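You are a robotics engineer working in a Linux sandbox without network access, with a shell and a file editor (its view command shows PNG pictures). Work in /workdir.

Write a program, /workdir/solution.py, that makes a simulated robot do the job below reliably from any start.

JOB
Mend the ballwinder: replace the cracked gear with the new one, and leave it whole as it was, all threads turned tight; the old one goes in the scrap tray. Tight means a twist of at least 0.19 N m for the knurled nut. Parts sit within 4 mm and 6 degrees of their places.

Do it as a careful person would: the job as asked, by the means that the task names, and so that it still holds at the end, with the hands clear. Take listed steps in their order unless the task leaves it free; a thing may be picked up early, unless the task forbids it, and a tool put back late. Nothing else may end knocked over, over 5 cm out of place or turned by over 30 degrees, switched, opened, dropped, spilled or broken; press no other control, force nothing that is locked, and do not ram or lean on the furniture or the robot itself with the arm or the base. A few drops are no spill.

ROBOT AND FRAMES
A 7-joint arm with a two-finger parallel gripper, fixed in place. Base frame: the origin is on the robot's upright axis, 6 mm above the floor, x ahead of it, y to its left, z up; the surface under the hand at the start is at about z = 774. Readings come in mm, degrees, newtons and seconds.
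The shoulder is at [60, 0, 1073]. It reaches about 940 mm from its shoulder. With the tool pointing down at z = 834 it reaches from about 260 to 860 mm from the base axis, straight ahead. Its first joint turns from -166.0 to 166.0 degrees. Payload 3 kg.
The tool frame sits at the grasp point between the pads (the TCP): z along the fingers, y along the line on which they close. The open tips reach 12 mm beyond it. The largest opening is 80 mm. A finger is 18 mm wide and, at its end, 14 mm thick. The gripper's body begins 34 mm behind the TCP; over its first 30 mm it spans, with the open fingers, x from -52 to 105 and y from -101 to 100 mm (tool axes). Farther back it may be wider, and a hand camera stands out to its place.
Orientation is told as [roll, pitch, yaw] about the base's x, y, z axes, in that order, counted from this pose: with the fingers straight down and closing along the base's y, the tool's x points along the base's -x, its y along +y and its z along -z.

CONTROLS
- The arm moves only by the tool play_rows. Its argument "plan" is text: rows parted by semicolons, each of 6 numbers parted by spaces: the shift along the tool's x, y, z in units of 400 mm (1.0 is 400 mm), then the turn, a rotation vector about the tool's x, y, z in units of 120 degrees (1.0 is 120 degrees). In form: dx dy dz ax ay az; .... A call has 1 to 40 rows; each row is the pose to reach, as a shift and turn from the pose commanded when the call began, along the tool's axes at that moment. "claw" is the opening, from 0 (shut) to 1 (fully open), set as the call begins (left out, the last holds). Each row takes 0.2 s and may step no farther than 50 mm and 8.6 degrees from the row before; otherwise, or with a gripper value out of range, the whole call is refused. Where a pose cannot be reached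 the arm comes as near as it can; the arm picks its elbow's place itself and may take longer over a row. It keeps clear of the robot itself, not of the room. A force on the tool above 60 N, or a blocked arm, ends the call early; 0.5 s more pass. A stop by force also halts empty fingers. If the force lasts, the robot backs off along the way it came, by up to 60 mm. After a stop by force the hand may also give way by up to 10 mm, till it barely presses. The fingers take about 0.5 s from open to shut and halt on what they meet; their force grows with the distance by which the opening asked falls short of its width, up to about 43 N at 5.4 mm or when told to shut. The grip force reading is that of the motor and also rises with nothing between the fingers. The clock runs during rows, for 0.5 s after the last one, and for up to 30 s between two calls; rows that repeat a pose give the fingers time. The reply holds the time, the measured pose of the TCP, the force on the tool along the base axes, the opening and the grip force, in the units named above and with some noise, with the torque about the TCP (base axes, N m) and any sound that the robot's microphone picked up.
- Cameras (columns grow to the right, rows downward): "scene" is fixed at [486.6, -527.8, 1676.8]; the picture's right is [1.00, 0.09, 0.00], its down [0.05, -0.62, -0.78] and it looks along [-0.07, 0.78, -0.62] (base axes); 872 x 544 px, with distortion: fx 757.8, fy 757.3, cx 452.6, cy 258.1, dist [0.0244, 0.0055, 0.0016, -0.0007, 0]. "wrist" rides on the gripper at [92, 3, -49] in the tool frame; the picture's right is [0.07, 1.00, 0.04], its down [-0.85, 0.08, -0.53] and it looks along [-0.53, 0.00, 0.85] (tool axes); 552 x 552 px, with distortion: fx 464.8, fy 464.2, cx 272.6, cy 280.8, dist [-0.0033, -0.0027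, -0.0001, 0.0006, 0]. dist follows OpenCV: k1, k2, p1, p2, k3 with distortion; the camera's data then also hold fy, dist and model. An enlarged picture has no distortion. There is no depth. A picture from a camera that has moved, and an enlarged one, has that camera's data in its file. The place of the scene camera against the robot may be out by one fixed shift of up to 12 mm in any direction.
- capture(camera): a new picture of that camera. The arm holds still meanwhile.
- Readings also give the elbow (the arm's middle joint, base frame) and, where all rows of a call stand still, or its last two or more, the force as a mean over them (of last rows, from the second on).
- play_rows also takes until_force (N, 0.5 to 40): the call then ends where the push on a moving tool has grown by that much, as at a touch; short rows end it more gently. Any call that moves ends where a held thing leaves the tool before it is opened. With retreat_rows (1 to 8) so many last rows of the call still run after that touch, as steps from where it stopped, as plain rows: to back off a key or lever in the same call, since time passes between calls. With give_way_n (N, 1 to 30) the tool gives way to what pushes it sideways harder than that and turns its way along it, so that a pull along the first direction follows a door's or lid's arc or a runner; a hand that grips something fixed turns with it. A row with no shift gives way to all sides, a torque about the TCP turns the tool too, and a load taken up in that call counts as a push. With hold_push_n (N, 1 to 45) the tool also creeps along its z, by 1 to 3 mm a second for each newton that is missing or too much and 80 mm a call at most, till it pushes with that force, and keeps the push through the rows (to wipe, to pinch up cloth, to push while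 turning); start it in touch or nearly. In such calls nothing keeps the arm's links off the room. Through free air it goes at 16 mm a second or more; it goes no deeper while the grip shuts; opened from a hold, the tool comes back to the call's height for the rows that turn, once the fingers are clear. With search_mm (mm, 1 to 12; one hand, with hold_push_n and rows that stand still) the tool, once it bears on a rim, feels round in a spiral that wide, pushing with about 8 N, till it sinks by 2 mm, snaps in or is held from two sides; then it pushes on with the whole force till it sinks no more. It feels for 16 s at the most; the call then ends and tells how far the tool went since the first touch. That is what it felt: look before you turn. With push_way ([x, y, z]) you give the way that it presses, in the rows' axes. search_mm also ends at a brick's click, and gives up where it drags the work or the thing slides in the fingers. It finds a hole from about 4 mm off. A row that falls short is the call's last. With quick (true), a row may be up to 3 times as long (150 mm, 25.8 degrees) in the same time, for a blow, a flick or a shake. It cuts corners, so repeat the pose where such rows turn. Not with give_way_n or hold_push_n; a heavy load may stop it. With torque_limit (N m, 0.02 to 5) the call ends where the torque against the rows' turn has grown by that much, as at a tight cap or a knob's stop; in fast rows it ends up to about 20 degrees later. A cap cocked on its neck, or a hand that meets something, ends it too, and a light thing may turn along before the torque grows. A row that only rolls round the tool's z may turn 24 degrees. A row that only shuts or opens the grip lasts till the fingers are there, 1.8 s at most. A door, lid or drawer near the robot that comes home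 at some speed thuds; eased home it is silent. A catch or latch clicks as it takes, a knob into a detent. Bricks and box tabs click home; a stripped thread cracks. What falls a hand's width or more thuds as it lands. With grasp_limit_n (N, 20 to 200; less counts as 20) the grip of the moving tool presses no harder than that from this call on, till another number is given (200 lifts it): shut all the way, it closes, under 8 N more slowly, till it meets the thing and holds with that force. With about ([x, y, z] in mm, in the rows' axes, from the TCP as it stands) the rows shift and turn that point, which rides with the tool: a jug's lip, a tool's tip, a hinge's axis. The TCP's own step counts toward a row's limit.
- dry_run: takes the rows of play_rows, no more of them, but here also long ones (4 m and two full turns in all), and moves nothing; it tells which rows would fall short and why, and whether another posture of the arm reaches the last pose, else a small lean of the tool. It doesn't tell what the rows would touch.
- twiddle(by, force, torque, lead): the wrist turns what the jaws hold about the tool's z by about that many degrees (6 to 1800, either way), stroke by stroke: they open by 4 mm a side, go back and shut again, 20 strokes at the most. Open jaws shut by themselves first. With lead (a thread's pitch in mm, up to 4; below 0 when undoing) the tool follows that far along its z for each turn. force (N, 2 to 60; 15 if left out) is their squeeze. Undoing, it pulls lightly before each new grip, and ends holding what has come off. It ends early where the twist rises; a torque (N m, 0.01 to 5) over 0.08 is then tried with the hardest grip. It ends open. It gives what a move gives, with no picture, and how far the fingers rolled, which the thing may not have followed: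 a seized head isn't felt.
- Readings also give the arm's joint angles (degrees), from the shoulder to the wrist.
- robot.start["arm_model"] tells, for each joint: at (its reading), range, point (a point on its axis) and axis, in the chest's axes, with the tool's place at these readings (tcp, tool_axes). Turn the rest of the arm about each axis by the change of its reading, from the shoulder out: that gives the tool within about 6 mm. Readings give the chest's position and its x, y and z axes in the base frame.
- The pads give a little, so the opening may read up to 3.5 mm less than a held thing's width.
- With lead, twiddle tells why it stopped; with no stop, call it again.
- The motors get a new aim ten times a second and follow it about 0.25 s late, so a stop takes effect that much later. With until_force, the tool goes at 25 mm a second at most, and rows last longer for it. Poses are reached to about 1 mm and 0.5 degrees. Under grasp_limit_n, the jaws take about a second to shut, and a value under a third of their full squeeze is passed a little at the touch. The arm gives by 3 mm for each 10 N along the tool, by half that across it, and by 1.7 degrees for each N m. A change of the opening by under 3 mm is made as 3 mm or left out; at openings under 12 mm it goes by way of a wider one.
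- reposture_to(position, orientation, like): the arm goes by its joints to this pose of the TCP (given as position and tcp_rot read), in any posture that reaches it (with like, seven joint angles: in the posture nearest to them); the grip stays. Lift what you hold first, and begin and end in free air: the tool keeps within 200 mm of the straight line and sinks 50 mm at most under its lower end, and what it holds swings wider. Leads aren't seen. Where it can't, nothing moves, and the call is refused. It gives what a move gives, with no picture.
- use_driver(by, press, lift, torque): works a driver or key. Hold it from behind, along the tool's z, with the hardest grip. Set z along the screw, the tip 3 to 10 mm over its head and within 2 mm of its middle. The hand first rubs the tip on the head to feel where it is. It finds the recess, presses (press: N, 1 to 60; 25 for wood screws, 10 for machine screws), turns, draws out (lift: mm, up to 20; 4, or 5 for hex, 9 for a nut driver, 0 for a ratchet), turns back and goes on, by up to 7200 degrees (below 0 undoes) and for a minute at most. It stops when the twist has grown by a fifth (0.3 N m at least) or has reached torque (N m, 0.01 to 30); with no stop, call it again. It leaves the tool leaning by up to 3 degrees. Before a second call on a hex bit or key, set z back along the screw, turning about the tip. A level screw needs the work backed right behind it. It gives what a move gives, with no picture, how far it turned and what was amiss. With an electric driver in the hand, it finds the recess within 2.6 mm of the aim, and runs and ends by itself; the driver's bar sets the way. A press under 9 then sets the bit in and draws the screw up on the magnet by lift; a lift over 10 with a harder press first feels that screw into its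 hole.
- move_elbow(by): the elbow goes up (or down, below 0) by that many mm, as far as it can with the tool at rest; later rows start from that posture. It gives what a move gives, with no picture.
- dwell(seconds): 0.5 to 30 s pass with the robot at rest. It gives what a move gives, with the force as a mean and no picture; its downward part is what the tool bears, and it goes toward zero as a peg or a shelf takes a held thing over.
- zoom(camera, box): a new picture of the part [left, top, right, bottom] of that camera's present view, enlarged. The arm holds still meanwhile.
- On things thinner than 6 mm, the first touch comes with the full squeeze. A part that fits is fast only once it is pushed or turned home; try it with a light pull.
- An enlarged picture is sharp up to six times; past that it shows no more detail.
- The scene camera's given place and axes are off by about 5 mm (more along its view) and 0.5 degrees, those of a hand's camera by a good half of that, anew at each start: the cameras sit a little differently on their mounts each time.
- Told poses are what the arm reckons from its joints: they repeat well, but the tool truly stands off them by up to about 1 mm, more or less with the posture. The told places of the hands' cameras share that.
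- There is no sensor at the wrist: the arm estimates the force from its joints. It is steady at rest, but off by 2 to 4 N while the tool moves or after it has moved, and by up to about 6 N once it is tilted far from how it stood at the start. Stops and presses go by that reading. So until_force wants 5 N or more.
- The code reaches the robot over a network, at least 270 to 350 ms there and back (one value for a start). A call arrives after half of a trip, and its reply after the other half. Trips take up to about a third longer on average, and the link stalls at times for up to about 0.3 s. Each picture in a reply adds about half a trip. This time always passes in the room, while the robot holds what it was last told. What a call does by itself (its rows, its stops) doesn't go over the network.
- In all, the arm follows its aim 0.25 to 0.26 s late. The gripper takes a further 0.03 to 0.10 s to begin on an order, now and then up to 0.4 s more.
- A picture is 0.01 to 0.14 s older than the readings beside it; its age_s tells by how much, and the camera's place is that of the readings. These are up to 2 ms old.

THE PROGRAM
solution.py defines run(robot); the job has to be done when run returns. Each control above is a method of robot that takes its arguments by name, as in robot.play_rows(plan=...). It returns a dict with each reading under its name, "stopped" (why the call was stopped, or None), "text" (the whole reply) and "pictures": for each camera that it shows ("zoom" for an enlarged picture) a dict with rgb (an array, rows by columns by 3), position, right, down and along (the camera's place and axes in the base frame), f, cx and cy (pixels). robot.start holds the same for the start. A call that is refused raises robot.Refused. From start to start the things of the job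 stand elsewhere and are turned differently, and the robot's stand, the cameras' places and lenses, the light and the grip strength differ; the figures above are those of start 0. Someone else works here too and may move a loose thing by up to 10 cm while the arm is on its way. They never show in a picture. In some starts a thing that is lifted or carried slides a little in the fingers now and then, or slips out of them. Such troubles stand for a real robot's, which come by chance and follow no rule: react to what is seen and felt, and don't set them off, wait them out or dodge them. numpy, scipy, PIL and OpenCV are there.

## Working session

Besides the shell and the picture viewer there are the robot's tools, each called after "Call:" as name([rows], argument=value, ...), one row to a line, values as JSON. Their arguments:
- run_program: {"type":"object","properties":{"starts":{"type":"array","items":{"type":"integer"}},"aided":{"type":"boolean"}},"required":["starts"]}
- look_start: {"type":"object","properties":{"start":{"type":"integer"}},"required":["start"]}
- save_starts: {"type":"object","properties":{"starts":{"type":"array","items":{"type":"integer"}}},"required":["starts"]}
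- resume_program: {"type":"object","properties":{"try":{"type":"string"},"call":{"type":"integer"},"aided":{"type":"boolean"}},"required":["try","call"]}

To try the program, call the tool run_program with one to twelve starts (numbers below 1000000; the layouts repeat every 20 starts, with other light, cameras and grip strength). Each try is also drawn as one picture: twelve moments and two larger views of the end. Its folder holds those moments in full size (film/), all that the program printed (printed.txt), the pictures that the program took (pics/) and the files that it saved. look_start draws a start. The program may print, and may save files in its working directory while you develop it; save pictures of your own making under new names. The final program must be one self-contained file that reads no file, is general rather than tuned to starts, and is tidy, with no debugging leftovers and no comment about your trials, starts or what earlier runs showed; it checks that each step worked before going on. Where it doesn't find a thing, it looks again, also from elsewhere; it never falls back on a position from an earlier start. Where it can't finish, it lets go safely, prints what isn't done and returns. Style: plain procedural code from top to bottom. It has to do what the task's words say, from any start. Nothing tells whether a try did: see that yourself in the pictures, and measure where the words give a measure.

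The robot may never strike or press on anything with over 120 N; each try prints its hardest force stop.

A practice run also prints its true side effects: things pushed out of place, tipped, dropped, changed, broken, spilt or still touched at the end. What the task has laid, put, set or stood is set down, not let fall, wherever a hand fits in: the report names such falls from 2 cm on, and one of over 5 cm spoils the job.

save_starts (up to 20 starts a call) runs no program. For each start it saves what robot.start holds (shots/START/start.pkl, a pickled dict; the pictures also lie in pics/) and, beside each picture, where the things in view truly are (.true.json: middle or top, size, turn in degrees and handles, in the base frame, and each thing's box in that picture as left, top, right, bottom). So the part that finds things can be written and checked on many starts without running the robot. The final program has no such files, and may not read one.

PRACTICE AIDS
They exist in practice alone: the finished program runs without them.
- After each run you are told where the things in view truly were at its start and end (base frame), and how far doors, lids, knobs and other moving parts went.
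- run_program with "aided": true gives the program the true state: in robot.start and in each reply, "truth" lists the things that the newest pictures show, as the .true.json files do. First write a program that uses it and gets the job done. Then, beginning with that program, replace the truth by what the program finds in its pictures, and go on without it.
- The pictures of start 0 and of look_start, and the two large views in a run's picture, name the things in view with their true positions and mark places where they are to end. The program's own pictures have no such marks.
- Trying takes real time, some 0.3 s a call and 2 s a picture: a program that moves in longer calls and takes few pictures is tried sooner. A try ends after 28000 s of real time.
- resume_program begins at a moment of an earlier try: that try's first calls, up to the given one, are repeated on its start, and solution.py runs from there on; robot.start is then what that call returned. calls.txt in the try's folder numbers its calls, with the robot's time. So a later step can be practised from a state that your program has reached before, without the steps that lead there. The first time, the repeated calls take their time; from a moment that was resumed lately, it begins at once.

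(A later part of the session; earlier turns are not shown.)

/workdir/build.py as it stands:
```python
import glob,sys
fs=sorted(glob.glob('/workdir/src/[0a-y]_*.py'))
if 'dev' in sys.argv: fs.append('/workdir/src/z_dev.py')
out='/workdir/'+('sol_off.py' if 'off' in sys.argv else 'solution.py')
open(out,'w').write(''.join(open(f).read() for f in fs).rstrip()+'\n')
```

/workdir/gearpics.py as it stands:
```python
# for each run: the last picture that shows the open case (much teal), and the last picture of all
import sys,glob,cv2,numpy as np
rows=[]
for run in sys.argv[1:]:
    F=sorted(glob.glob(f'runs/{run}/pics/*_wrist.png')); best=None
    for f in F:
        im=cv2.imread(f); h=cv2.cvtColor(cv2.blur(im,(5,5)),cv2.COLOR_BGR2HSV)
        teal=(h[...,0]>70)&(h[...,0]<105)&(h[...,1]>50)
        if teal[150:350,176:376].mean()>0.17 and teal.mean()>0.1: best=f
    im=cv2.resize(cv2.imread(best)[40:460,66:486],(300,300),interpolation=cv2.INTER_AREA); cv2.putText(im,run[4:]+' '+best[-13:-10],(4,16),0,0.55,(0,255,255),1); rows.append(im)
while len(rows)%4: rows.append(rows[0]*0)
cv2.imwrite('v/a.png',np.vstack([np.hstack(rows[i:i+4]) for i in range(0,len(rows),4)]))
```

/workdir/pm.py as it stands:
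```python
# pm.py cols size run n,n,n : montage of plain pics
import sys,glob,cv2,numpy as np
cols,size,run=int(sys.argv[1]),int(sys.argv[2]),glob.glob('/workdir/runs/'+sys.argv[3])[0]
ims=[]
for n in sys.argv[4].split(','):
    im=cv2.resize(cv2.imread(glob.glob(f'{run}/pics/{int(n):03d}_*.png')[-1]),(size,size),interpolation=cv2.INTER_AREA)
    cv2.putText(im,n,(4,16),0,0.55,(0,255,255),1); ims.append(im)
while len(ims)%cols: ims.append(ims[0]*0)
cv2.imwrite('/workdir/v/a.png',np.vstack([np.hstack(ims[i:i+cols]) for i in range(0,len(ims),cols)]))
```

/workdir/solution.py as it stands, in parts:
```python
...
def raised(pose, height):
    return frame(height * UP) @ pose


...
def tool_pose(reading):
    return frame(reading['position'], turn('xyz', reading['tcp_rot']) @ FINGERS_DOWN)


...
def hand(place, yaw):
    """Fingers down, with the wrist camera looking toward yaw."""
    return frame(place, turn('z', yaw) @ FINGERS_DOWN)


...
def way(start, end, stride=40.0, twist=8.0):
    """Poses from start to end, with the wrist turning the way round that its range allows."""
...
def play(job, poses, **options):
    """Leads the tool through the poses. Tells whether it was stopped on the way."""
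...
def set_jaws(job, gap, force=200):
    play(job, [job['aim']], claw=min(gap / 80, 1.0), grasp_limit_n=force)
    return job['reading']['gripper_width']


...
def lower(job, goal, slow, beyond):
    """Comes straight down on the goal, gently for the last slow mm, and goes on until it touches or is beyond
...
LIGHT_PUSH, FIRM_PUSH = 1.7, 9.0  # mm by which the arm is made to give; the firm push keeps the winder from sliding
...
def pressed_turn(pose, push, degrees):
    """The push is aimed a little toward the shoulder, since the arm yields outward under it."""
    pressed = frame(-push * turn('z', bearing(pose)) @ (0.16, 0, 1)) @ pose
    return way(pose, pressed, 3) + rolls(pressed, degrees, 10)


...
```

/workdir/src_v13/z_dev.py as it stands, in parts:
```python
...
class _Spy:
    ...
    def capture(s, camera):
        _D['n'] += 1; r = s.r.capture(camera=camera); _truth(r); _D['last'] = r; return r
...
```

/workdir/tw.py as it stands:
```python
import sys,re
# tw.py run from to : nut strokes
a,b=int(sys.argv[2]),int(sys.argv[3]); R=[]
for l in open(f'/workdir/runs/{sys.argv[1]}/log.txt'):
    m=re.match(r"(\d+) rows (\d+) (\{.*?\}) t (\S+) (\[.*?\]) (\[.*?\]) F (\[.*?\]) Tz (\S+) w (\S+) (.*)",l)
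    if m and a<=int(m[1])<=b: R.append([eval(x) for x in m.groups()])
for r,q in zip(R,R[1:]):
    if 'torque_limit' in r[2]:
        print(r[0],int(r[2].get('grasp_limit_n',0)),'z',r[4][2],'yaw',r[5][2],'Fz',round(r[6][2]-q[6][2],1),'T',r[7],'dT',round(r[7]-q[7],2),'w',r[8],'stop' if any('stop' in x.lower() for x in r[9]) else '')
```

```bash
cd /workdir && cp solution.py final_v13.py && python3 gearpics.py $(ls runs | grep ^072_); tail -3 runs/072_start7310/calls.txt; tail -2 runs/070_start508/calls.txt; tail -2 runs/072_start91425/calls.txt; cat exp.py; cat tw.sh
```

```text
365 823.5 s play_rows
366 824.6 s play_rows
367 825.8 s play_rows
464 1041.5 s play_rows
465 1042.8 s play_rows
405 943.1 s play_rows
406 944.4 s play_rows
# exp.py pkl < body : builds a dev solution that starts from a saved job
import sys,os,pickle,base64,textwrap
os.system('python3 /workdir/build.py dev')
job=pickle.load(open(sys.argv[1],'rb'))['job']
body=sys.stdin.read()
open('/workdir/solution.py','a').write(f'''
import base64
def tell(job, tag, *names):
    r = job['reading']
    print(tag, r['position'], r['tcp_rot'], 'F', r['wrist_force'], 'Tz', r['ft_torque'][2], 'w', r['gripper_width'], (r['stopped'] or '')[:150],
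          *[f"{{k}}{{[int(x) for x in t['centre']]}} y{{t['yaw']:.0f}} t{{t['tilt']}} f{{t['foot_top_z'][0]:.0f}};" for k in names for t in r['truth'] if k in t['name'] and 'centre' in t])
def run(robot):
    job = _pk.loads(base64.b64decode({base64.b64encode(pickle.dumps(job))!r}))
    job.update(robot=_Spy(robot), reading=robot.start, aim=tool_pose(robot.start))
'''+textwrap.indent(body,'    '))
python3 /workdir/tw.py $1 $2 $3 | awk '{printf "%s:%s z%d y%d F%d dT%s w%s%s| ", $1,($2==200?"H":"l"),$4*10%1000,$6,$8,$12,$14,($15=="stop"?"S":"")}'; echo
```

View /workdir/v/a.png

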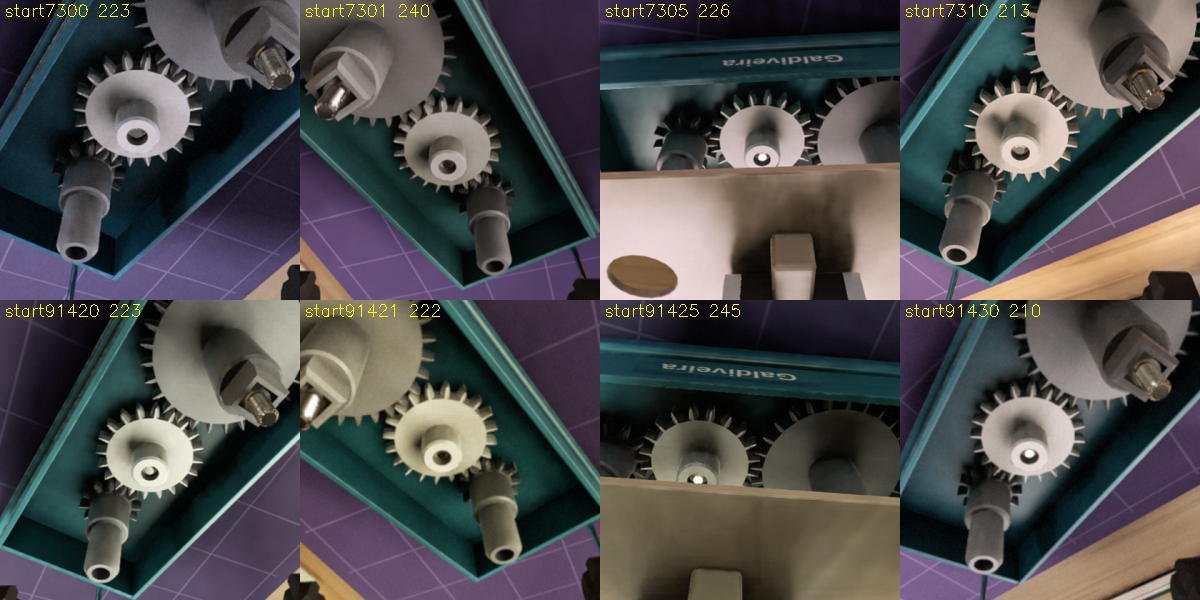

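```bash
cd /workdir && cp final_v13.py solution.py && cat >> solution.py <<'E'

def run(robot):
    job = dict(robot=robot, reading=robot.start, aim=tool_pose(robot.start), held=None)
    def T():
        out = {}
        for c in ('wrist', 'scene'):
            out.update({t['name']: t for t in robot.capture(camera=c)['truth']})
            if 'knurled nut' in out and 'gear cover' in out: break
        return out
    t = T(); nut = t['knurled nut']; s = t['gear cover']['size'][0] / 180
    start = hand((*nut['centre'][:2], nut['foot_top_z'][0] + 5 * s + 12), t['gear cover']['yaw'] + 30)
    play(job, way(job['aim'], raised(start, 80)), claw=0.45)
    print('lower', lower(job, start, 10, 0))
    for stroke in (0.01, -2, -3, -4, -5, -7, -10, -10, 3, 4, 5, 7, 7, 7, 7, 10, 10):
        play(job, way(job['aim'], start))
        play(job, [start] * 4 + pressed_turn(start, FIRM_PUSH, stroke), claw=0.0, grasp_limit_n=200)
        a = job['reading']; set_jaws(job, 36); b = job['reading']; t = T()
        print(stroke, 'twist %.2f' % (a['ft_torque'][2] - b['ft_torque'][2]), 'nut', t.get('knurled nut', {}).get('yaw'), 'cover', t['gear cover']['yaw'], 'w', a['gripper_width'])
E
```

```text
(no output)
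```

Call:
resume_program(try="072_start7310", call=367, aided=true)

```text
start 7310: the program ran to its end; ended at 942 s after 71 calls; force stops 0; side effects: the hand isn't clear of ww base; picture: runs/073_start7310/film.png
truly, at the start (base frame, mm): ballwinder base middle [580.0, 473.0, 853.0], turned -23.0 degrees; large gear middle [523.0, 497.0, 855.0], turned -23.0 degrees; new gear middle [671.0, 281.0, 823.0], turned -86.0 degrees; gear cover middle [569.0, 478.0, 859.0], turned -23.0 degrees; winding spool middle [614.0, 458.0, 896.0], turned -23.0 degrees; crank middle [502.0, 507.0, 891.0], turned 157.0 degrees; knurled nut middle [523.0, 497.0, 892.0], turned -23.0 degrees; scrap top [477.0, 629.0, 816.0], turned -1.0 degrees
truly, at the end (base frame, mm): ballwinder base middle [579.0, 474.0, 853.0], turned -23.0 degrees; large gear middle [522.0, 498.0, 855.0], turned -21.0 degrees; gear cover middle [568.0, 480.0, 859.0], turned -23.0 degrees; winding spool middle [614.0, 460.0, 896.0], turned -23.0 degrees; crank middle [501.0, 506.0, 891.0], turned 158.0 degrees; knurled nut middle [522.0, 499.0, 892.0], turned 129.0 degrees; cracked gear middle [478.0, 632.0, 827.0], turned -1.0 degrees; purple project board middle [609.0, 448.0, 800.0], turned -42.0 degrees; scrap tray middle [477.0, 631.0, 822.0], turned -1.0 degrees; ballwinder leaflet middle [739.0, 749.0, 921.0], turned -44.0 degrees; iron heat dial middle [434.0, 853.0, 868.0], turned to 0.0 degrees (shut 0.0, open 270.0); iron middle [424.0, 842.0, 864.0], turned 46.0 degrees; small orange t-shirt middle [148.0, 651.0, 820.0], its own corners (two of the hem, then the upper outer ends) [[208.0, 599.0, 790.0], [151.0, 643.0, 790.0], [182.0, 756.0, 790.0], [134.0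, 558.0, 790.0]], the middle of its top edge [104.0, 726.0, 794.0], 20% lying open; tape measure middle [935.0, 384.0, 820.0], turned -102.0 degrees; starch bottle trigger middle [952.0, 601.0, 969.0], turned to -0.0 degrees (shut 0.0, open 20.0)
truly, parts that move: iron heat dial turns from 0 (shut) to 270 (open) degrees: 0 at the start, 0 to 0 on the way, 0 at the end; starch bottle trigger turns from 0 (shut) to 20 (open) degrees: -0 at the start, -0 to -0 on the way, -0 at the end
lower 0.0
0.01 twist 0.02 nut 138.0 cover -23.0 w 26.6
-2 twist 0.40 nut 136.0 cover -23.0 w 26.6
-3 twist 0.30 nut 134.0 cover -23.0 w 26.6
-4 twist 0.38 nut 131.0 cover -23.0 w 26.6
-5 twist 0.38 nut 127.0 cover -23.0 w 26.2
-7 twist 0.50 nut 121.0 cover -23.0 w 25.8
-10 twist 0.77 nut 112.0 cover -23.0 w 25.1
-10 twist 0.61 nut 112.0 cover -23.0 w 25.1
3 twist -0.49 nut 114.0 cover -23.0 w 25.8
4 twist -0.38 nut 117.0 cover -23.0 w 25.5
5 twist -0.32 nut 122.0 cover -23.0 w 25.1
7 twist -0.45 nut 126.0 cover -23.0 w 25.1
7 twist -0.36 nut 127.0 cover -23.0 w 25.1
7 twist -0.27 nut 127.0 cover -23.0 w 25.1
7 twist -0.15 nut 127.0 cover -23.0 w 25.1
10 twist -0.49 nut 129.0 cover -23.0 w 25.1
10 twist -0.26 nut 129.0 cover -23.0 w 25.1
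```

```bash
cd /workdir && cp solution.py check_nut.py && cp final_v13.py solution.py && md5sum solution.py
```

```text
680fca7ad11e9fe3140b5722411273ea  solution.py
```

Call:
run_program(starts=[31842,120463,268704,355126,470947,583268,612389,749811,826433,958776])

```text
start 31842: the program ran to its end; ended at 864 s after 365 calls; force stops 0; side effects: none; picture: runs/074_start31842/film.png
truly, at the start (base frame, mm): ballwinder base middle [240.0, 539.0, 850.0], turned 6.0 degrees; large gear middle [182.0, 532.0, 851.0], turned 6.0 degrees; new gear middle [407.0, 535.0, 821.0], turned 133.0 degrees; gear cover middle [229.0, 537.0, 855.0], turned 6.0 degrees; winding spool middle [276.0, 543.0, 890.0], turned 6.0 degrees; crank middle [160.0, 530.0, 886.0], turned -174.0 degrees; knurled nut middle [182.0, 532.0, 886.0], turned 6.0 degrees; scrap top [-4.0, 636.0, 815.0], turned 168.0 degrees; small orange t-shirt middle [-221.0, 398.0, 818.0], its own corners (two of the hem, then the upper outer ends) [[-143.0, 407.0, 787.0], [-214.0, 394.0, 787.0], [-277.0, 493.0, 787.0], [-162.0, 325.0, 787.0]], the middle of its top edge [-306.0, 415.0, 791.0], 20% lying open; scrap tray middle [-4.0, 636.0, 821.0], turned 168.0 degrees; iron heat dial middle [-180.0, 746.0, 865.0], turned to 0.0 degrees (shut 0.0, open 270.0); iron middle [-179.0, 731.0, 862.0], turned 94.0 degrees; coat button middle [-372.0, 562.0, 793.0], turned 15.0 degrees; coat button middle [-374.0, 595.0, 793.0], turned -8.0 degrees
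truly, at the end (base frame, mm): ballwinder base middle [238.0, 540.0, 850.0], turned 6.0 degrees; large gear middle [180.0, 534.0, 851.0], turned 9.0 degrees; gear cover middle [227.0, 540.0, 855.0], turned 6.0 degrees; winding spool middle [274.0, 544.0, 890.0], turned 4.0 degrees; crank middle [159.0, 530.0, 886.0], turned -171.0 degrees; knurled nut middle [180.0, 534.0, 886.0], turned -52.0 degrees; cracked gear middle [-4.0, 639.0, 825.0], turned 77.0 degrees; scrap top [-4.0, 637.0, 815.0], turned 168.0 degrees; purple project board middle [227.0, 589.0, 798.0], turned 3.0 degrees; scrap tray middle [-4.0, 637.0, 821.0], turned 168.0 degrees; ballwinder leaflet middle [100.0, 904.0, 919.0], turned 4.0 degrees
truly, parts that move: iron heat dial turns from 0 (shut) to 270 (open) degrees: 0 at the start, 0 to 0 on the way, 0 at the end; starch bottle trigger turns from 0 (shut) to 20 (open) degrees: -0 at the start, -0 to -0 on the way, -0 at the end; bobbin winder start key slides from 0 (shut) to 2 (open) mm: -0 at the start, -0 to -0 on the way, -0 at the end
The nut is tightened with about 0.51 N m.
The ballwinder is mended and the cracked gear is in the scrap tray.

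start 120463: the program ran to its end; ended at 1013 s after 420 calls; force stops 0; side effects: none; picture: runs/074_start120463/film.png
truly, at the start (base frame, mm): ballwinder base middle [215.0, 607.0, 834.0], turned -15.0 degrees; large gear middle [158.0, 622.0, 835.0], turned -15.0 degrees; new gear middle [440.0, 521.0, 804.0], turned 150.0 degrees; gear cover middle [204.0, 610.0, 839.0], turned -15.0 degrees; winding spool middle [250.0, 597.0, 874.0], turned -15.0 degrees; crank middle [137.0, 628.0, 869.0], turned 165.0 degrees; knurled nut middle [159.0, 622.0, 870.0], turned -15.0 degrees; scrap top [17.0, 624.0, 798.0], turned 3.0 degrees; purple project board middle [258.0, 580.0, 782.0], turned 3.0 degrees; scrap tray middle [17.0, 624.0, 803.0], turned 3.0 degrees
truly, at the end (base frame, mm): ballwinder base middle [215.0, 607.0, 834.0], turned -15.0 degrees; large gear middle [158.0, 622.0, 835.0], turned -13.0 degrees; gear cover middle [204.0, 611.0, 839.0], turned -15.0 degrees; winding spool middle [249.0, 599.0, 874.0], turned -16.0 degrees; crank middle [137.0, 627.0, 869.0], turned 167.0 degrees; knurled nut middle [158.0, 622.0, 870.0], turned 86.0 degrees; cracked gear middle [17.0, 625.0, 808.0], turned 1.0 degrees; scrap top [17.0, 624.0, 798.0], turned 3.0 degrees; purple project board middle [258.0, 581.0, 782.0], turned 3.0 degrees; scrap tray middle [17.0, 624.0, 803.0], turned 3.0 degrees; ballwinder leaflet middle [129.0, 893.0, 903.0], turned 0.0 degrees; iron heat dial middle [-162.0, 756.0, 850.0], turned to 0.0 degrees (shut 0.0, open 270.0); tape measure middle [459.0, 792.0, 804.0], turned -87.0 degrees; iron middle [-162.0, 741.0, 846.0], turned 90.0 degrees; starch bottle middle [415.0, 914.0, 883.0],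 turned 46.0 degrees
truly, parts that move: iron heat dial turns from 0 (shut) to 270 (open) degrees: 0 at the start, 0 to 0 on the way, 0 at the end; starch bottle trigger turns from 0 (shut) to 20 (open) degrees: -0 at the start, -0 to -0 on the way, -0 at the end; bobbin winder start key slides from 0 (shut) to 2 (open) mm: -0 at the start, -0 to -0 on the way, -0 at the end
The nut is tightened with about 0.33 N m.
The ballwinder is mended and the cracked gear is in the scrap tray.

start 268704: the program ran to its end; ended at 1067 s after 476 calls; force stops 0; side effects: none; picture: runs/074_start268704/film.png
truly, at the start (base frame, mm): ballwinder base middle [285.0, 643.0, 839.0], turned -20.0 degrees; large gear middle [227.0, 664.0, 841.0], turned -20.0 degrees; new gear middle [472.0, 595.0, 809.0], turned -175.0 degrees; gear cover middle [273.0, 647.0, 845.0], turned -20.0 degrees; winding spool middle [320.0, 630.0, 881.0], turned -21.0 degrees; crank middle [205.0, 672.0, 877.0], turned 160.0 degrees; knurled nut middle [227.0, 664.0, 877.0], turned -20.0 degrees; scrap top [79.0, 709.0, 802.0], turned 144.0 degrees
truly, at the end (base frame, mm): ballwinder base middle [285.0, 643.0, 839.0], turned -20.0 degrees; large gear middle [227.0, 665.0, 841.0], turned -20.0 degrees; gear cover middle [274.0, 647.0, 845.0], turned -20.0 degrees; winding spool middle [320.0, 630.0, 881.0], turned -21.0 degrees; crank middle [206.0, 672.0, 877.0], turned 160.0 degrees; knurled nut middle [227.0, 665.0, 877.0], turned 5.0 degrees; cracked gear middle [79.0, 710.0, 813.0], turned 54.0 degrees; scrap top [79.0, 710.0, 802.0], turned 144.0 degrees; purple project board middle [320.0, 648.0, 786.0], turned -4.0 degrees; scrap tray middle [79.0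, 710.0, 808.0], turned 144.0 degrees; ballwinder leaflet middle [244.0, 981.0, 907.0], turned -7.0 degrees; iron heat dial middle [-61.0, 877.0, 853.0], turned to 0.0 degrees (shut 0.0, open 270.0); starch bottle trigger middle [525.0, 939.0, 955.0], turned to -0.0 degrees (shut 0.0, open 20.0); iron middle [-62.0, 862.0, 850.0], turned 83.0 degrees
truly, parts that move: iron heat dial turns from 0 (shut) to 270 (open) degrees: 0 at the start, 0 to 0 on the way, 0 at the end; starch bottle trigger turns from 0 (shut) to 20 (open) degrees: -0 at the start, -0 to -0 on the way, -0 at the end
The nut is tightened with about 0.34 N m.
The ballwinder is mended and the cracked gear is in the scrap tray.

start 355126: the program ran to its end; ended at 1055 s after 471 calls; force stops 0; side effects: none; picture: runs/074_start355126/film.png
truly, at the start (base frame, mm): ballwinder base middle [592.0, -48.0, 840.0], turned -104.0 degrees; large gear middle [606.0, 9.0, 841.0], turned -104.0 degrees; new gear middle [568.0, -241.0, 811.0], turned -89.0 degrees; gear cover middle [595.0, -36.0, 845.0], turned -104.0 degrees; winding spool middle [584.0, -82.0, 880.0], turned -104.0 degrees; crank middle [611.0, 31.0, 876.0], turned 76.0 degrees; knurled nut middle [606.0, 9.0, 876.0], turned -104.0 degrees; scrap top [675.0, 155.0, 804.0], turned -89.0 degrees; small orange t-shirt middle [405.0, 359.0, 809.0], its own corners (two of the hem, then the upper outer ends) [[416.0, 281.0, 779.0], [402.0, 352.0, 779.0], [499.0, 416.0, 778.0], [333.0, 299.0, 778.0]], the middle of its top edge [421.0, 445.0, 782.0], 20% lying open; purple project board middle [623.0, -81.0, 789.0], turned -89.0 degrees; scrap tray middle [675.0, 155.0, 810.0], turned -89.0 degrees
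truly, at the end (base frame, mm): ballwinder base middle [592.0, -44.0, 840.0], turned -103.0 degrees; large gear middle [606.0, 13.0, 841.0], turned -101.0 degrees; gear cover middle [596.0, -33.0, 845.0], turned -104.0 degrees; winding spool middle [585.0, -79.0, 880.0], turned -101.0 degrees; crank middle [610.0, 35.0, 876.0], turned 78.0 degrees; knurled nut middle [606.0, 13.0, 876.0], turned -56.0 degrees; cracked gear middle [677.0, 155.0, 814.0], turned -88.0 degrees; scrap top [676.0, 155.0, 804.0], turned -89.0 degrees; purple project board middle [624.0, -81.0, 789.0], turned -89.0 degrees; scrap tray middle [676.0, 155.0, 810.0], turned -89.0 degrees; ballwinder leaflet middle [915.0, 45.0, 910.0], turned -86.0 degrees; iron heat dial middle [753.0, 323.0, 856.0], turned to 0.0 degrees (shut 0.0, open 270.0); starch bottle trigger middle [939.0, -239.0, 957.0], turned to -0.0 degrees (shut 0.0, open 20.0); iron middle [738.0, 322.0, 853.0], turned 4.0 degrees
truly, parts that move: iron heat dial turns from 0 (shut) to 270 (open) degrees: 0 at the start, 0 to 0 on the way, 0 at the end; starch bottle trigger turns from 0 (shut) to 20 (open) degrees: -0 at the start, -0 to -0 on the way, -0 at the end; bobbin winder start key slides from 0 (shut) to 2 (open) mm: -0 at the start, -0 to -0 on the way, -0 at the end; bobbin winder spindle turns from 0 (shut) to 360 (open) degrees: -0 at the start, -0 to -0 on the way, -0 at the end
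The nut is tightened with about 0.30 N m.
The ballwinder is mended and the cracked gear is in the scrap tray.

start 470947: the program ran to its end; ended at 1024 s after 457 calls; force stops 0; side effects: none; picture: runs/074_start470947/film.png
truly, at the start (base frame, mm): ballwinder base middle [523.0, 500.0, 849.0], turned -37.0 degrees; large gear middle [475.0, 536.0, 851.0], turned -37.0 degrees; new gear middle [665.0, 313.0, 819.0], turned 74.0 degrees; gear cover middle [514.0, 507.0, 854.0], turned -37.0 degrees; winding spool middle [552.0, 478.0, 890.0], turned -37.0 degrees; crank middle [457.0, 550.0, 886.0], turned 143.0 degrees; knurled nut middle [475.0, 536.0, 886.0], turned -37.0 degrees; scrap top [415.0, 670.0, 812.0], turned -146.0 degrees; purple project board middle [563.0, 470.0, 796.0], turned -42.0 degrees
truly, at the end (base frame, mm): ballwinder base middle [523.0, 503.0, 849.0], turned -38.0 degrees; large gear middle [476.0, 540.0, 851.0], turned -35.0 degrees; gear cover middle [514.0, 511.0, 854.0], turned -38.0 degrees; winding spool middle [552.0, 481.0, 890.0], turned -39.0 degrees; crank middle [457.0, 553.0, 886.0], turned 145.0 degrees; knurled nut middle [475.0, 540.0, 886.0], turned -37.0 degrees; cracked gear middle [416.0, 672.0, 823.0], turned 36.0 degrees; scrap top [416.0, 671.0, 812.0], turned -146.0 degrees; purple project board middle [564.0, 471.0, 796.0], turned -42.0 degrees; scrap tray middle [416.0, 671.0, 818.0], turned -146.0 degrees; ballwinder leaflet middle [688.0, 779.0, 917.0], turned -40.0 degrees; iron heat dial middle [376.0, 860.0, 863.0], turned to 0.0 degrees (shut 0.0, open 270.0); iron middle [367.0, 848.0, 860.0], turned 50.0 degrees
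truly, parts that move: iron heat dial turns from 0 (shut) to 270 (open) degrees: 0 at the start, 0 to 0 on the way, 0 at the end
The nut is tightened with about 0.27 N m.
The ballwinder is mended and the cracked gear is in the scrap tray.

start 583268: the program ran to its end; ended at 1103 s after 491 calls; force stops 0; side effects: none; picture: runs/074_start583268/film.png
truly, at the start (base frame, mm): ballwinder base middle [226.0, 609.0, 845.0], turned -21.0 degrees; large gear middle [169.0, 630.0, 847.0], turned -21.0 degrees; new gear middle [453.0, 526.0, 815.0], turned 16.0 degrees; gear cover middle [215.0, 613.0, 851.0], turned -21.0 degrees; winding spool middle [260.0, 596.0, 886.0], turned -21.0 degrees; crank middle [148.0, 638.0, 882.0], turned 159.0 degrees; knurled nut middle [169.0, 630.0, 882.0], turned -20.0 degrees; scrap top [60.0, 691.0, 808.0], turned -122.0 degrees
truly, at the end (base frame, mm): ballwinder base middle [225.0, 611.0, 845.0], turned -19.0 degrees; large gear middle [169.0, 631.0, 847.0], turned -16.0 degrees; gear cover middle [215.0, 615.0, 851.0], turned -20.0 degrees; winding spool middle [261.0, 599.0, 886.0], turned -15.0 degrees; crank middle [147.0, 636.0, 882.0], turned 163.0 degrees; knurled nut middle [168.0, 631.0, 882.0], turned -6.0 degrees; cracked gear middle [62.0, 695.0, 819.0], turned -15.0 degrees; scrap top [62.0, 697.0, 808.0], turned -123.0 degrees; scrap tray middle [62.0, 697.0, 814.0], turned -123.0 degrees; purple project board middle [291.0, 636.0, 792.0], turned -9.0 degrees; ballwinder leaflet middle [193.0, 950.0, 913.0], turned -5.0 degrees; iron heat dial middle [-109.0, 838.0, 860.0], turned to 0.0 degrees (shut 0.0, open 270.0); starch bottle trigger middle [427.0, 957.0,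 961.0], turned to -0.0 degrees (shut 0.0, open 20.0); iron middle [-110.0, 823.0, 856.0], turned 85.0 degrees; tape measure middle [498.0, 795.0, 812.0], turned -23.0 degrees
truly, parts that move: iron heat dial turns from 0 (shut) to 270 (open) degrees: 0 at the start, 0 to 0 on the way, 0 at the end; starch bottle trigger turns from 0 (shut) to 20 (open) degrees: -0 at the start, -0 to -0 on the way, -0 at the end; bobbin winder start key slides from 0 (shut) to 2 (open) mm: -0 at the start, -0 to -0 on the way, -0 at the end
The nut is tightened with about 0.30 N m.
The ballwinder is mended and the cracked gear is in the scrap tray.

start 612389: the program ran to its end; ended at 1198 s after 539 calls; force stops 0; side effects: none; picture: runs/074_start612389/film.png
truly, at the start (base frame, mm): ballwinder base middle [581.0, 301.0, 837.0], turned -70.0 degrees; large gear middle [560.0, 359.0, 839.0], turned -70.0 degrees; new gear middle [652.0, 114.0, 806.0], turned -36.0 degrees; gear cover middle [577.0, 313.0, 843.0], turned -70.0 degrees; winding spool middle [594.0, 266.0, 879.0], turned -70.0 degrees; crank middle [552.0, 381.0, 875.0], turned 110.0 degrees; knurled nut middle [560.0, 359.0, 875.0], turned -70.0 degrees; scrap top [459.0, 496.0, 800.0], turned -121.0 degrees; purple project board middle [586.0, 287.0, 784.0], turned -47.0 degrees
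truly, at the end (base frame, mm): ballwinder base middle [580.0, 303.0, 837.0], turned -70.0 degrees; large gear middle [559.0, 361.0, 839.0], turned -71.0 degrees; gear cover middle [576.0, 314.0, 843.0], turned -70.0 degrees; winding spool middle [592.0, 268.0, 879.0], turned -70.0 degrees; crank middle [551.0, 382.0, 875.0], turned 108.0 degrees; knurled nut middle [559.0, 361.0, 875.0], turned -51.0 degrees; cracked gear middle [461.0, 496.0, 811.0], turned -32.0 degrees; scrap top [460.0, 496.0, 800.0], turned -121.0 degrees; purple project board middle [586.0, 287.0, 784.0], turned -48.0 degrees; scrap tray middle [460.0, 496.0, 806.0], turned -121.0 degrees; ballwinder leaflet middle [750.0, 569.0, 904.0], turned -45.0 degrees; iron heat dial middle [446.0, 676.0, 851.0], turned to 0.0 degrees (shut 0.0, open 270.0); iron middle [436.0, 665.0, 847.0], turned 45.0 degrees
truly, parts that move: iron heat dial turns from 0 (shut) to 270 (open) degrees: 0 at the start, 0 to 0 on the way, 0 at the end; starch bottle trigger turns from 0 (shut) to 20 (open) degrees: -0 at the start, -0 to -0 on the way, -0 at the end
The nut is tightened with about 0.42 N m.
The ballwinder is mended and the cracked gear is in the scrap tray.

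start 749811: the simulator could not run this start; take another

start 826433: the program ran to its end; ended at 1001 s after 401 calls; force stops 0; side effects: none; picture: runs/074_start826433/film.png
truly, at the start (base frame, mm): ballwinder base middle [251.0, 713.0, 841.0], turned 24.0 degrees; large gear middle [195.0, 688.0, 843.0], turned 24.0 degrees; new gear middle [457.0, 657.0, 810.0], turned 55.0 degrees; gear cover middle [240.0, 708.0, 846.0], turned 24.0 degrees; winding spool middle [284.0, 728.0, 882.0], turned 24.0 degrees; crank middle [174.0, 678.0, 878.0], turned -156.0 degrees; knurled nut middle [195.0, 688.0, 879.0], turned 24.0 degrees; scrap top [56.0, 781.0, 803.0], turned 103.0 degrees; small orange t-shirt middle [-221.0, 571.0, 808.0], its own corners (two of the hem, then the upper outer ends) [[-142.0, 572.0, 778.0], [-215.0, 567.0, 778.0], [-266.0, 672.0, 778.0], [-170.0, 492.0, 778.0]], the middle of its top edge [-304.0, 597.0, 782.0], 20% lying open
truly, at the end (base frame, mm): ballwinder base middle [250.0, 713.0, 841.0], turned 24.0 degrees; large gear middle [194.0, 688.0, 843.0], turned 27.0 degrees; gear cover middle [239.0, 709.0, 846.0], turned 24.0 degrees; winding spool middle [284.0, 729.0, 882.0], turned 24.0 degrees; crank middle [174.0, 678.0, 878.0], turned -153.0 degrees; knurled nut middle [194.0, 688.0, 878.0], turned 70.0 degrees; cracked gear middle [57.0, 782.0, 814.0], turned 14.0 degrees; scrap top [56.0, 781.0, 803.0], turned 103.0 degrees; purple project board middle [283.0, 728.0, 788.0], turned -3.0 degrees; scrap tray middle [56.0, 781.0, 809.0], turned 103.0 degrees; starch bottle trigger middle [399.0, 1007.0, 957.0], turned to -0.0 degrees (shut 0.0, open 20.0); ballwinder leaflet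 middle [154.0, 1038.0, 909.0], turned -3.0 degrees; starch bottle middle [429.0, 1008.0, 889.0], turned 2.0 degrees
truly, parts that move: starch bottle trigger turns from 0 (shut) to 20 (open) degrees: -0 at the start, -0 to -0 on the way, -0 at the end; iron heat dial turns from 0 (shut) to 270 (open) degrees: 0 at the start, 0 to 0 on the way, 0 at the end; presser foot lever turns from 0 (shut) to 50 (open) degrees: 48 at the start, 48 to 48 on the way, 48 at the end
The nut is tightened with about 0.33 N m.
The ballwinder is mended and the cracked gear is in the scrap tray.

start 958776: the program ran to its end; ended at 1006 s after 425 calls; force stops 0; side effects: none; picture: runs/074_start958776/film.png
truly, at the start (base frame, mm): ballwinder base middle [252.0, 637.0, 843.0], turned -5.0 degrees; large gear middle [190.0, 643.0, 845.0], turned -5.0 degrees; new gear middle [405.0, 606.0, 812.0], turned 37.0 degrees; gear cover middle [239.0, 638.0, 849.0], turned -5.0 degrees; winding spool middle [289.0, 634.0, 885.0], turned -5.0 degrees; crank middle [168.0, 645.0, 880.0], turned 175.0 degrees; knurled nut middle [190.0, 643.0, 881.0], turned -5.0 degrees; scrap top [-5.0, 703.0, 805.0], turned -172.0 degrees
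truly, at the end (base frame, mm): ballwinder base middle [251.0, 636.0, 843.0], turned -4.0 degrees; large gear middle [190.0, 641.0, 845.0], turned -3.0 degrees; gear cover middle [238.0, 638.0, 849.0], turned -4.0 degrees; winding spool middle [287.0, 634.0, 885.0], turned -3.0 degrees; crank middle [167.0, 642.0, 880.0], turned 177.0 degrees; knurled nut middle [189.0, 641.0, 881.0], turned -64.0 degrees; cracked gear middle [-5.0, 704.0, 816.0], turned 8.0 degrees; scrap top [-5.0, 704.0, 805.0], turned -172.0 degrees; purple project board middle [241.0, 654.0, 790.0], turned 0.0 degrees; scrap tray middle [-5.0, 704.0, 811.0], turned -172.0 degrees; ballwinder leaflet middle [129.0, 979.0, 911.0], turned -2.0 degrees; starch bottle trigger middle [382.0, 1013.0, 958.0], turned to -0.0 degrees (shut 0.0, open 20.0)
truly, parts that move: starch bottle trigger turns from 0 (shut) to 20 (open) degrees: -0 at the start, -0 to -0 on the way, -0 at the end; bobbin winder start key slides from 0 (shut) to 2 (open) mm: -0 at the start, -0 to -0 on the way, -0 at the end; iron heat dial turns from 0 (shut) to 270 (open) degrees: 0 at the start, 0 to 0 on the way, 0 at the end
Trouble: the fingers did not close on the cover.
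The nut is tightened with about 0.45 N m.
The ballwinder is mended and the cracked gear is in the scrap tray.
```

```bash
cd /workdir && ls runs | grep ^074_; ls runs/074_start749811 2>&1 | head; python3 gearpics.py $(ls runs | grep ^074_ | grep -v 749811)
```

```text
074_start120463
074_start268704
074_start31842
074_start355126
074_start470947
074_start583268
074_start612389
074_start749811
074_start826433
074_start958776
pics
printed.txt
solution.py
```

View /workdir/v/a.png

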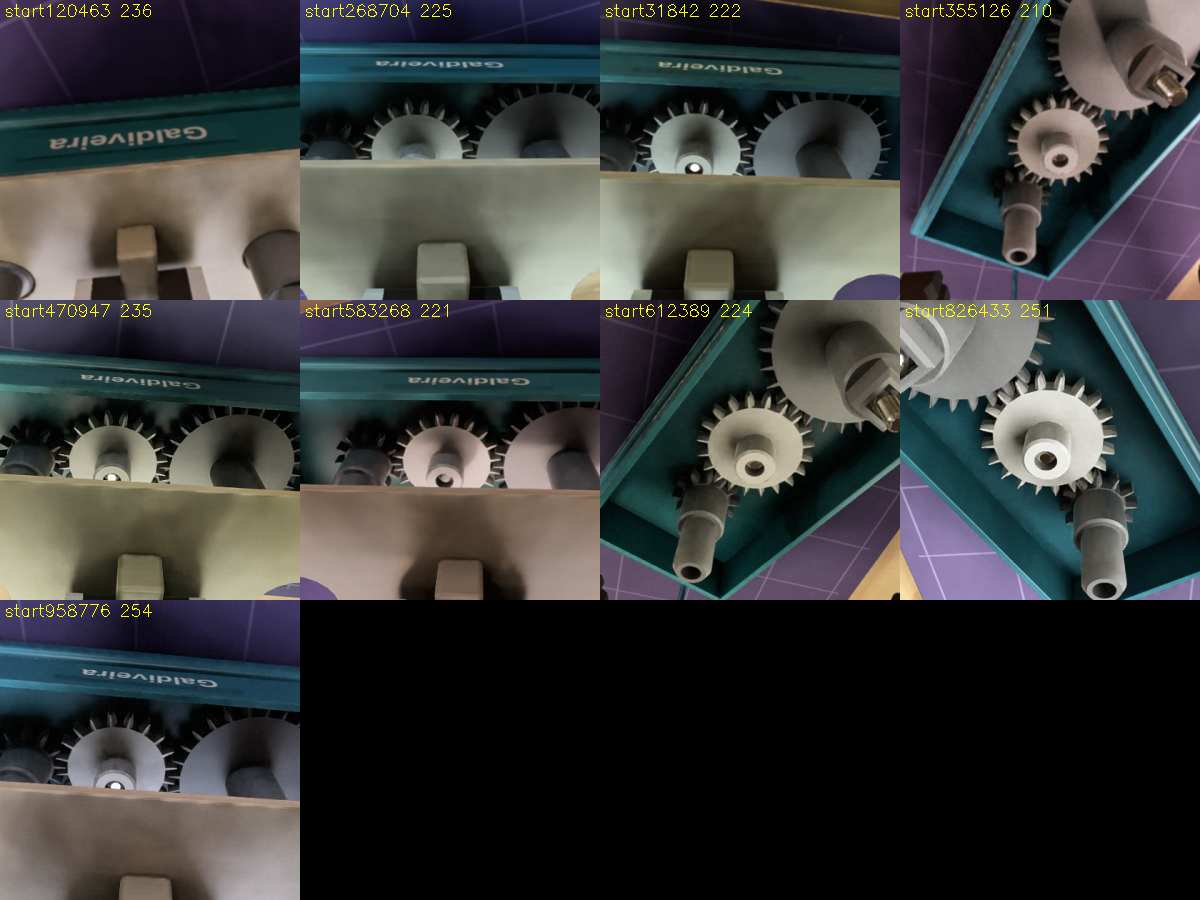

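Call:
run_program(starts=[749831])

```text
start 749831: the program ran to its end; ended at 1656 s after 675 calls; force stops 0; side effects: none; picture: runs/075_start749831/film.png
truly, at the start (base frame, mm): 
truly, at the end (base frame, mm): ballwinder base middle [581.0, -148.0, 845.0], turned -67.0 degrees; large gear middle [557.0, -92.0, 847.0], turned -63.0 degrees; gear cover middle [576.0, -138.0, 851.0], turned -67.0 degrees; winding spool middle [595.0, -183.0, 887.0], turned -64.0 degrees; crank middle [547.0, -72.0, 882.0], turned 117.0 degrees; knurled nut middle [557.0, -92.0, 883.0], turned -98.0 degrees; cracked gear middle [631.0, 60.0, 819.0], turned -3.0 degrees; scrap top [628.0, 60.0, 808.0], turned -99.0 degrees; purple project board middle [576.0, -185.0, 792.0], turned -89.0 degrees; scrap tray middle [628.0, 60.0, 814.0], turned -99.0 degrees; ballwinder leaflet middle [883.0, -104.0, 913.0], turned -91.0 degrees; iron heat dial middle [747.0, 188.0, 860.0], turned to 0.0 degrees (shut 0.0, open 270.0); iron middle [732.0, 188.0, 856.0], turned -1.0 degrees
truly, parts that move: iron heat dial turns from 0 (shut) to 270 (open) degrees: 0 at the start, 0 to 0 on the way, 0 at the end; starch bottle trigger turns from 0 (shut) to 20 (open) degrees: -0 at the start, -0 to -0 on the way, -0 at the end
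Trouble: the crank does not go onto its seat.
Trouble: the fingers did not close on the crank.
The nut is tightened with about 0.39 N m.
The ballwinder is mended and the cracked gear is in the scrap tray.
```

```bash
cd /workdir && md5sum solution.py final_v13.py && echo "--printed:" && cat runs/074_start749811/printed.txt; ls -l --time-style=+%H:%M runs/074_start749811/pics | grep '\.png' | awk '{printf "%s@%s ", substr($7,1,3), $6}'; echo; echo; for r in 074_start120463 075_start749831; do ls -l --time-style=+%H:%M runs/$r/pics | grep 'wrist.png' | awk '{printf "%s@%s ", substr($7,1,3), $6}'; echo; echo; done; uptime; nproc; df -h /workdir | tail -1
```

```text
680fca7ad11e9fe3140b5722411273ea  solution.py
680fca7ad11e9fe3140b5722411273ea  final_v13.py
--printed:
Trouble: the old gear was not found.
Trouble: the old gear was not found.
Trouble: the old gear was not found.
Trouble: the old gear was not found.
Trouble: the old gear was not found.
Trouble: the old gear was not found.
Trouble: the old gear was not found.
Trouble: the old gear was not found.
Trouble: the old gear was not found.
Trouble: the old gear was not found.
Trouble: the old gear was not found.
Trouble: the old gear was not found.
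Not done: scrap the old gear, mount the new gear, mount the cover, mount the spool, mount the crank, fasten the nut.
000@00:00 000@00:00 002@00:00 003@00:00 005@00:00 008@00:00 010@00:00 013@00:00 015@00:00 018@00:00 024@00:00 026@00:00 029@00:00 031@00:00 034@00:00 036@00:00 040@00:00 043@00:00 045@00:00 048@00:00 051@00:00 060@00:00 068@00:00 073@00:00 100@00:00 100@00:00 100@00:00 100@00:00 101@00:00 101@00:00 101@00:00 101@00:00 102@00:00 102@00:00 102@00:00 103@00:00 103@00:00 103@00:00 103@00:00 104@00:00 104@00:00 104@00:00 104@00:00 105@00:00 105@00:00 105@00:00 106@00:00 106@00:00 106@00:00 107@00:00 107@00:00 107@00:00 107@00:00 108@00:00 108@00:00 108@00:00 109@00:00 109@00:00 109@00:00 109@00:00 109@00:00 110@00:00 110@00:00 111@00:00 111@00:00 111@00:00 111@00:00 111@00:00 112@00:00 112@00:00 112@00:00 112@00:00 113@00:00 113@00:00 113@00:00 114@00:00 114@00:00 114@00:00 114@00:00 115@00:00 115@00:00 115@00:00 115@00:00 115@00:00 116@00:00 135@00:00 142@00:00 147@00:00 155@00:00 162@00:00 166@00:00 173@00:00 181@00:00 184@00:00 191@00:00 199@00:00 201@00:00 203@00:00 205@00:00 207@00:00 211@00:00 213@00:00 215@00:00 217@00:00 221@00:00 223@00:00 228@00:00 230@00:00 234@00:00 236@00:00 238@00:00 240@00:00 244@00:00 246@00:00 248@00:00 250@00:00 258@00:00 260@00:00 262@00:00 264@00:00 268@00:00 270@00:00 272@00:00 274@00:00 280@00:00 283@00:00 285@00:00 287@00:00 289@00:00 293@00:00 295@00:00 301@00:00 303@00:00 307@00:00 309@00:00 311@00:00 313@00:00 317@00:00 319@00:00 321@00:00 323@00:00 327@00:00 332@00:00 334@00:00 336@00:00 340@00:00 342@00:00 344@00:00 346@00:00 349@00:00 352@00:00 354@00:00 356@00:00 361@00:00 365@00:00 367@00:00 372@00:00 374@00:00 377@00:00 379@00:00 382@00:00 387@00:00 390@00:00 392@00:00 394@00:00 396@00:00 400@00:00 402@00:00 404@00:00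 406@00:00 409@00:00 411@00:00 416@00:00 419@00:00 426@00:00 428@00:00 430@00:00 432@00:00 436@00:00 438@00:00 440@00:00 442@00:00 447@00:00 450@00:00 452@00:00 454@00:00 456@00:00 460@00:00 462@00:00 468@00:00 470@00:00 473@00:00 475@00:00 477@00:00 479@00:00 483@00:00 485@00:00 487@00:00 489@00:00 492@00:00 497@00:00 499@00:00 501@00:00 505@00:00 507@00:00 509@00:00 511@00:00 514@00:00 516@00:00 518@00:00 520@00:00 526@00:00 529@00:00 531@00:00 536@00:00 538@00:00 541@00:00 543@00:00 549@00:00 551@00:00 555@00:00 557@00:00 559@00:00 561@00:00 564@00:00 566@00:00 568@00:00 570@00:00 573@00:00 578@00:00 580@00:00 582@00:00 586@00:00 588@00:00 590@00:00 592@00:00 595@00:00 597@00:00 599@00:00 601@00:00 606@00:00 609@00:00 611@00:00 616@00:00 618@00:00 622@00:00 624@00:00 630@00:00 632@00:00 635@00:00 637@00:00 639@00:00 641@00:00 644@00:00 647@00:00 649@00:00 651@00:00 654@00:00 656@00:00 661@00:00 663@00:00 669@00:00 671@00:00 673@00:00 675@00:00 679@00:00 681@00:00 683@00:00 685@00:00 690@00:00 693@00:00 695@00:00 697@00:00 699@00:00 702@00:00 704@00:00 710@00:00 712@00:00 716@00:00 718@00:00 720@00:00 722@00:00 725@00:00 727@00:00 729@00:00 731@00:00 734@00:00 736@00:00 741@00:00 743@00:00 749@00:00 751@00:00 753@00:00 755@00:00 759@00:00 761@00:00 763@00:00 765@00:00 770@00:00 773@00:00 775@00:00 777@00:00 779@00:00 782@00:00 784@00:00 790@00:00 792@00:00 795@00:00 797@00:00 799@00:00 802@00:00 805@00:00 807@00:00 809@00:00 811@00:00 814@00:00 819@00:00 821@00:00 823@00:00 826@00:00 828@00:00 830@00:00 832@00:00 836@00:00 838@00:00 840@00:00 842@00:00 847@00:00 850@00:00 852@00:00 857@00:00 859@00:00 862@00:00 864@00:00 870@00:00 872@00:00 875@00:00 877@00:00 879@00:00 881@00:00 885@00:00 887@00:00 889@00:00 891@00:00 894@00:00 899@00:00 901@00:00 903@00:00 906@00:00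 908@00:00 910@00:00 912@00:00 915@00:00 917@00:00 919@00:00 921@00:00 926@00:00 930@00:00 932@00:00 937@00:00 939@00:00 942@00:00 944@00:00 946@00:00 951@00:00 954@00:00 956@00:00 958@00:00 960@00:00 963@00:00 965@00:00 967@00:00 969@00:00 972@00:00 974@00:00 980@00:00 982@00:00 989@00:00 991@00:00 993@00:00 995@00:00 998@00:00 

000@00:00 002@00:00 005@00:00 008@00:00 010@00:00 013@00:00 015@00:00 018@00:00 024@00:00 026@00:00 029@00:00 031@00:00 034@00:00 036@00:00 040@00:00 043@00:00 045@00:00 048@00:00 051@00:00 060@00:00 068@00:00 073@00:00 128@00:00 136@00:00 140@00:00 148@00:00 156@00:00 158@00:00 160@00:00 163@00:00 165@00:00 169@00:00 172@00:00 180@00:00 187@00:00 190@00:00 197@00:00 205@00:00 207@00:00 210@00:00 217@00:00 224@00:00 227@00:00 234@00:00 236@00:00 243@00:00 247@00:00 253@00:00 255@00:00 265@00:00 268@00:00 275@00:00 284@00:00 287@00:00 294@00:00 305@00:00 308@00:00 310@00:00 312@00:00 314@00:00 351@00:00 356@00:00 360@00:00 440@00:00 444@00:00 448@00:00 456@00:00 463@00:00 

000@00:00 002@00:00 005@00:00 008@00:00 010@00:00 013@00:00 015@00:00 018@00:00 024@00:00 026@00:00 029@00:00 031@00:00 034@00:00 036@00:00 040@00:00 043@00:00 045@00:00 048@00:00 051@00:00 060@00:00 068@00:00 073@00:00 136@00:00 143@00:00 151@00:00 159@00:00 167@00:00 170@00:00 178@00:00 186@00:00 189@00:00 196@00:00 207@00:00 209@00:00 212@00:00 219@00:00 226@00:00 229@00:00 236@00:00 245@00:00 248@00:00 254@00:00 263@00:00 266@00:00 273@00:00 275@00:00 278@00:00 281@00:00 284@00:00 288@00:00 291@00:00 294@00:00 298@00:00 301@00:00 304@00:00 307@00:00 310@00:00 314@00:00 317@00:00 320@00:00 323@00:00 326@00:00 330@00:00 333@00:00 336@00:00 339@00:00 343@00:00 346@00:00 349@00:00 352@00:00 355@00:00 359@00:00 362@00:00 365@00:00 368@00:00 371@00:00 374@00:00 378@00:00 381@00:00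 384@00:00 387@00:00 390@00:00 393@00:00 397@00:00 402@00:00 411@00:00 415@00:00 426@00:00 438@00:00 464@00:00 467@00:00 473@00:00 476@00:00 479@00:00 482@00:00 485@00:00 488@00:00 492@00:00 495@00:00 498@00:00 501@00:00 506@00:00 509@00:00 512@00:00 516@00:00 519@00:00 522@00:00 525@00:00 528@00:00 531@00:00 534@00:00 541@00:00 548@00:00 551@00:00 559@00:00 561@00:00 563@00:00 565@00:00 571@00:00 575@00:00 578@00:00 588@00:00 590@00:00 593@00:00 596@00:00 599@00:00 603@00:00 606@00:00 616@00:00 618@00:00 621@00:00 627@00:00 629@00:00 642@00:00 722@00:00 730@00:00 

 05:18:19 up 1 day, 17:03,  0 users,  load average: 0.00, 0.00, 0.00
2
/dev/vda        252G   11G   71G  14% /
```

```bash
cd /workdir && python3 pm.py 4 300 074_start749811 184,191,199,201,203,205,207,211
```

```text
(no output)
```

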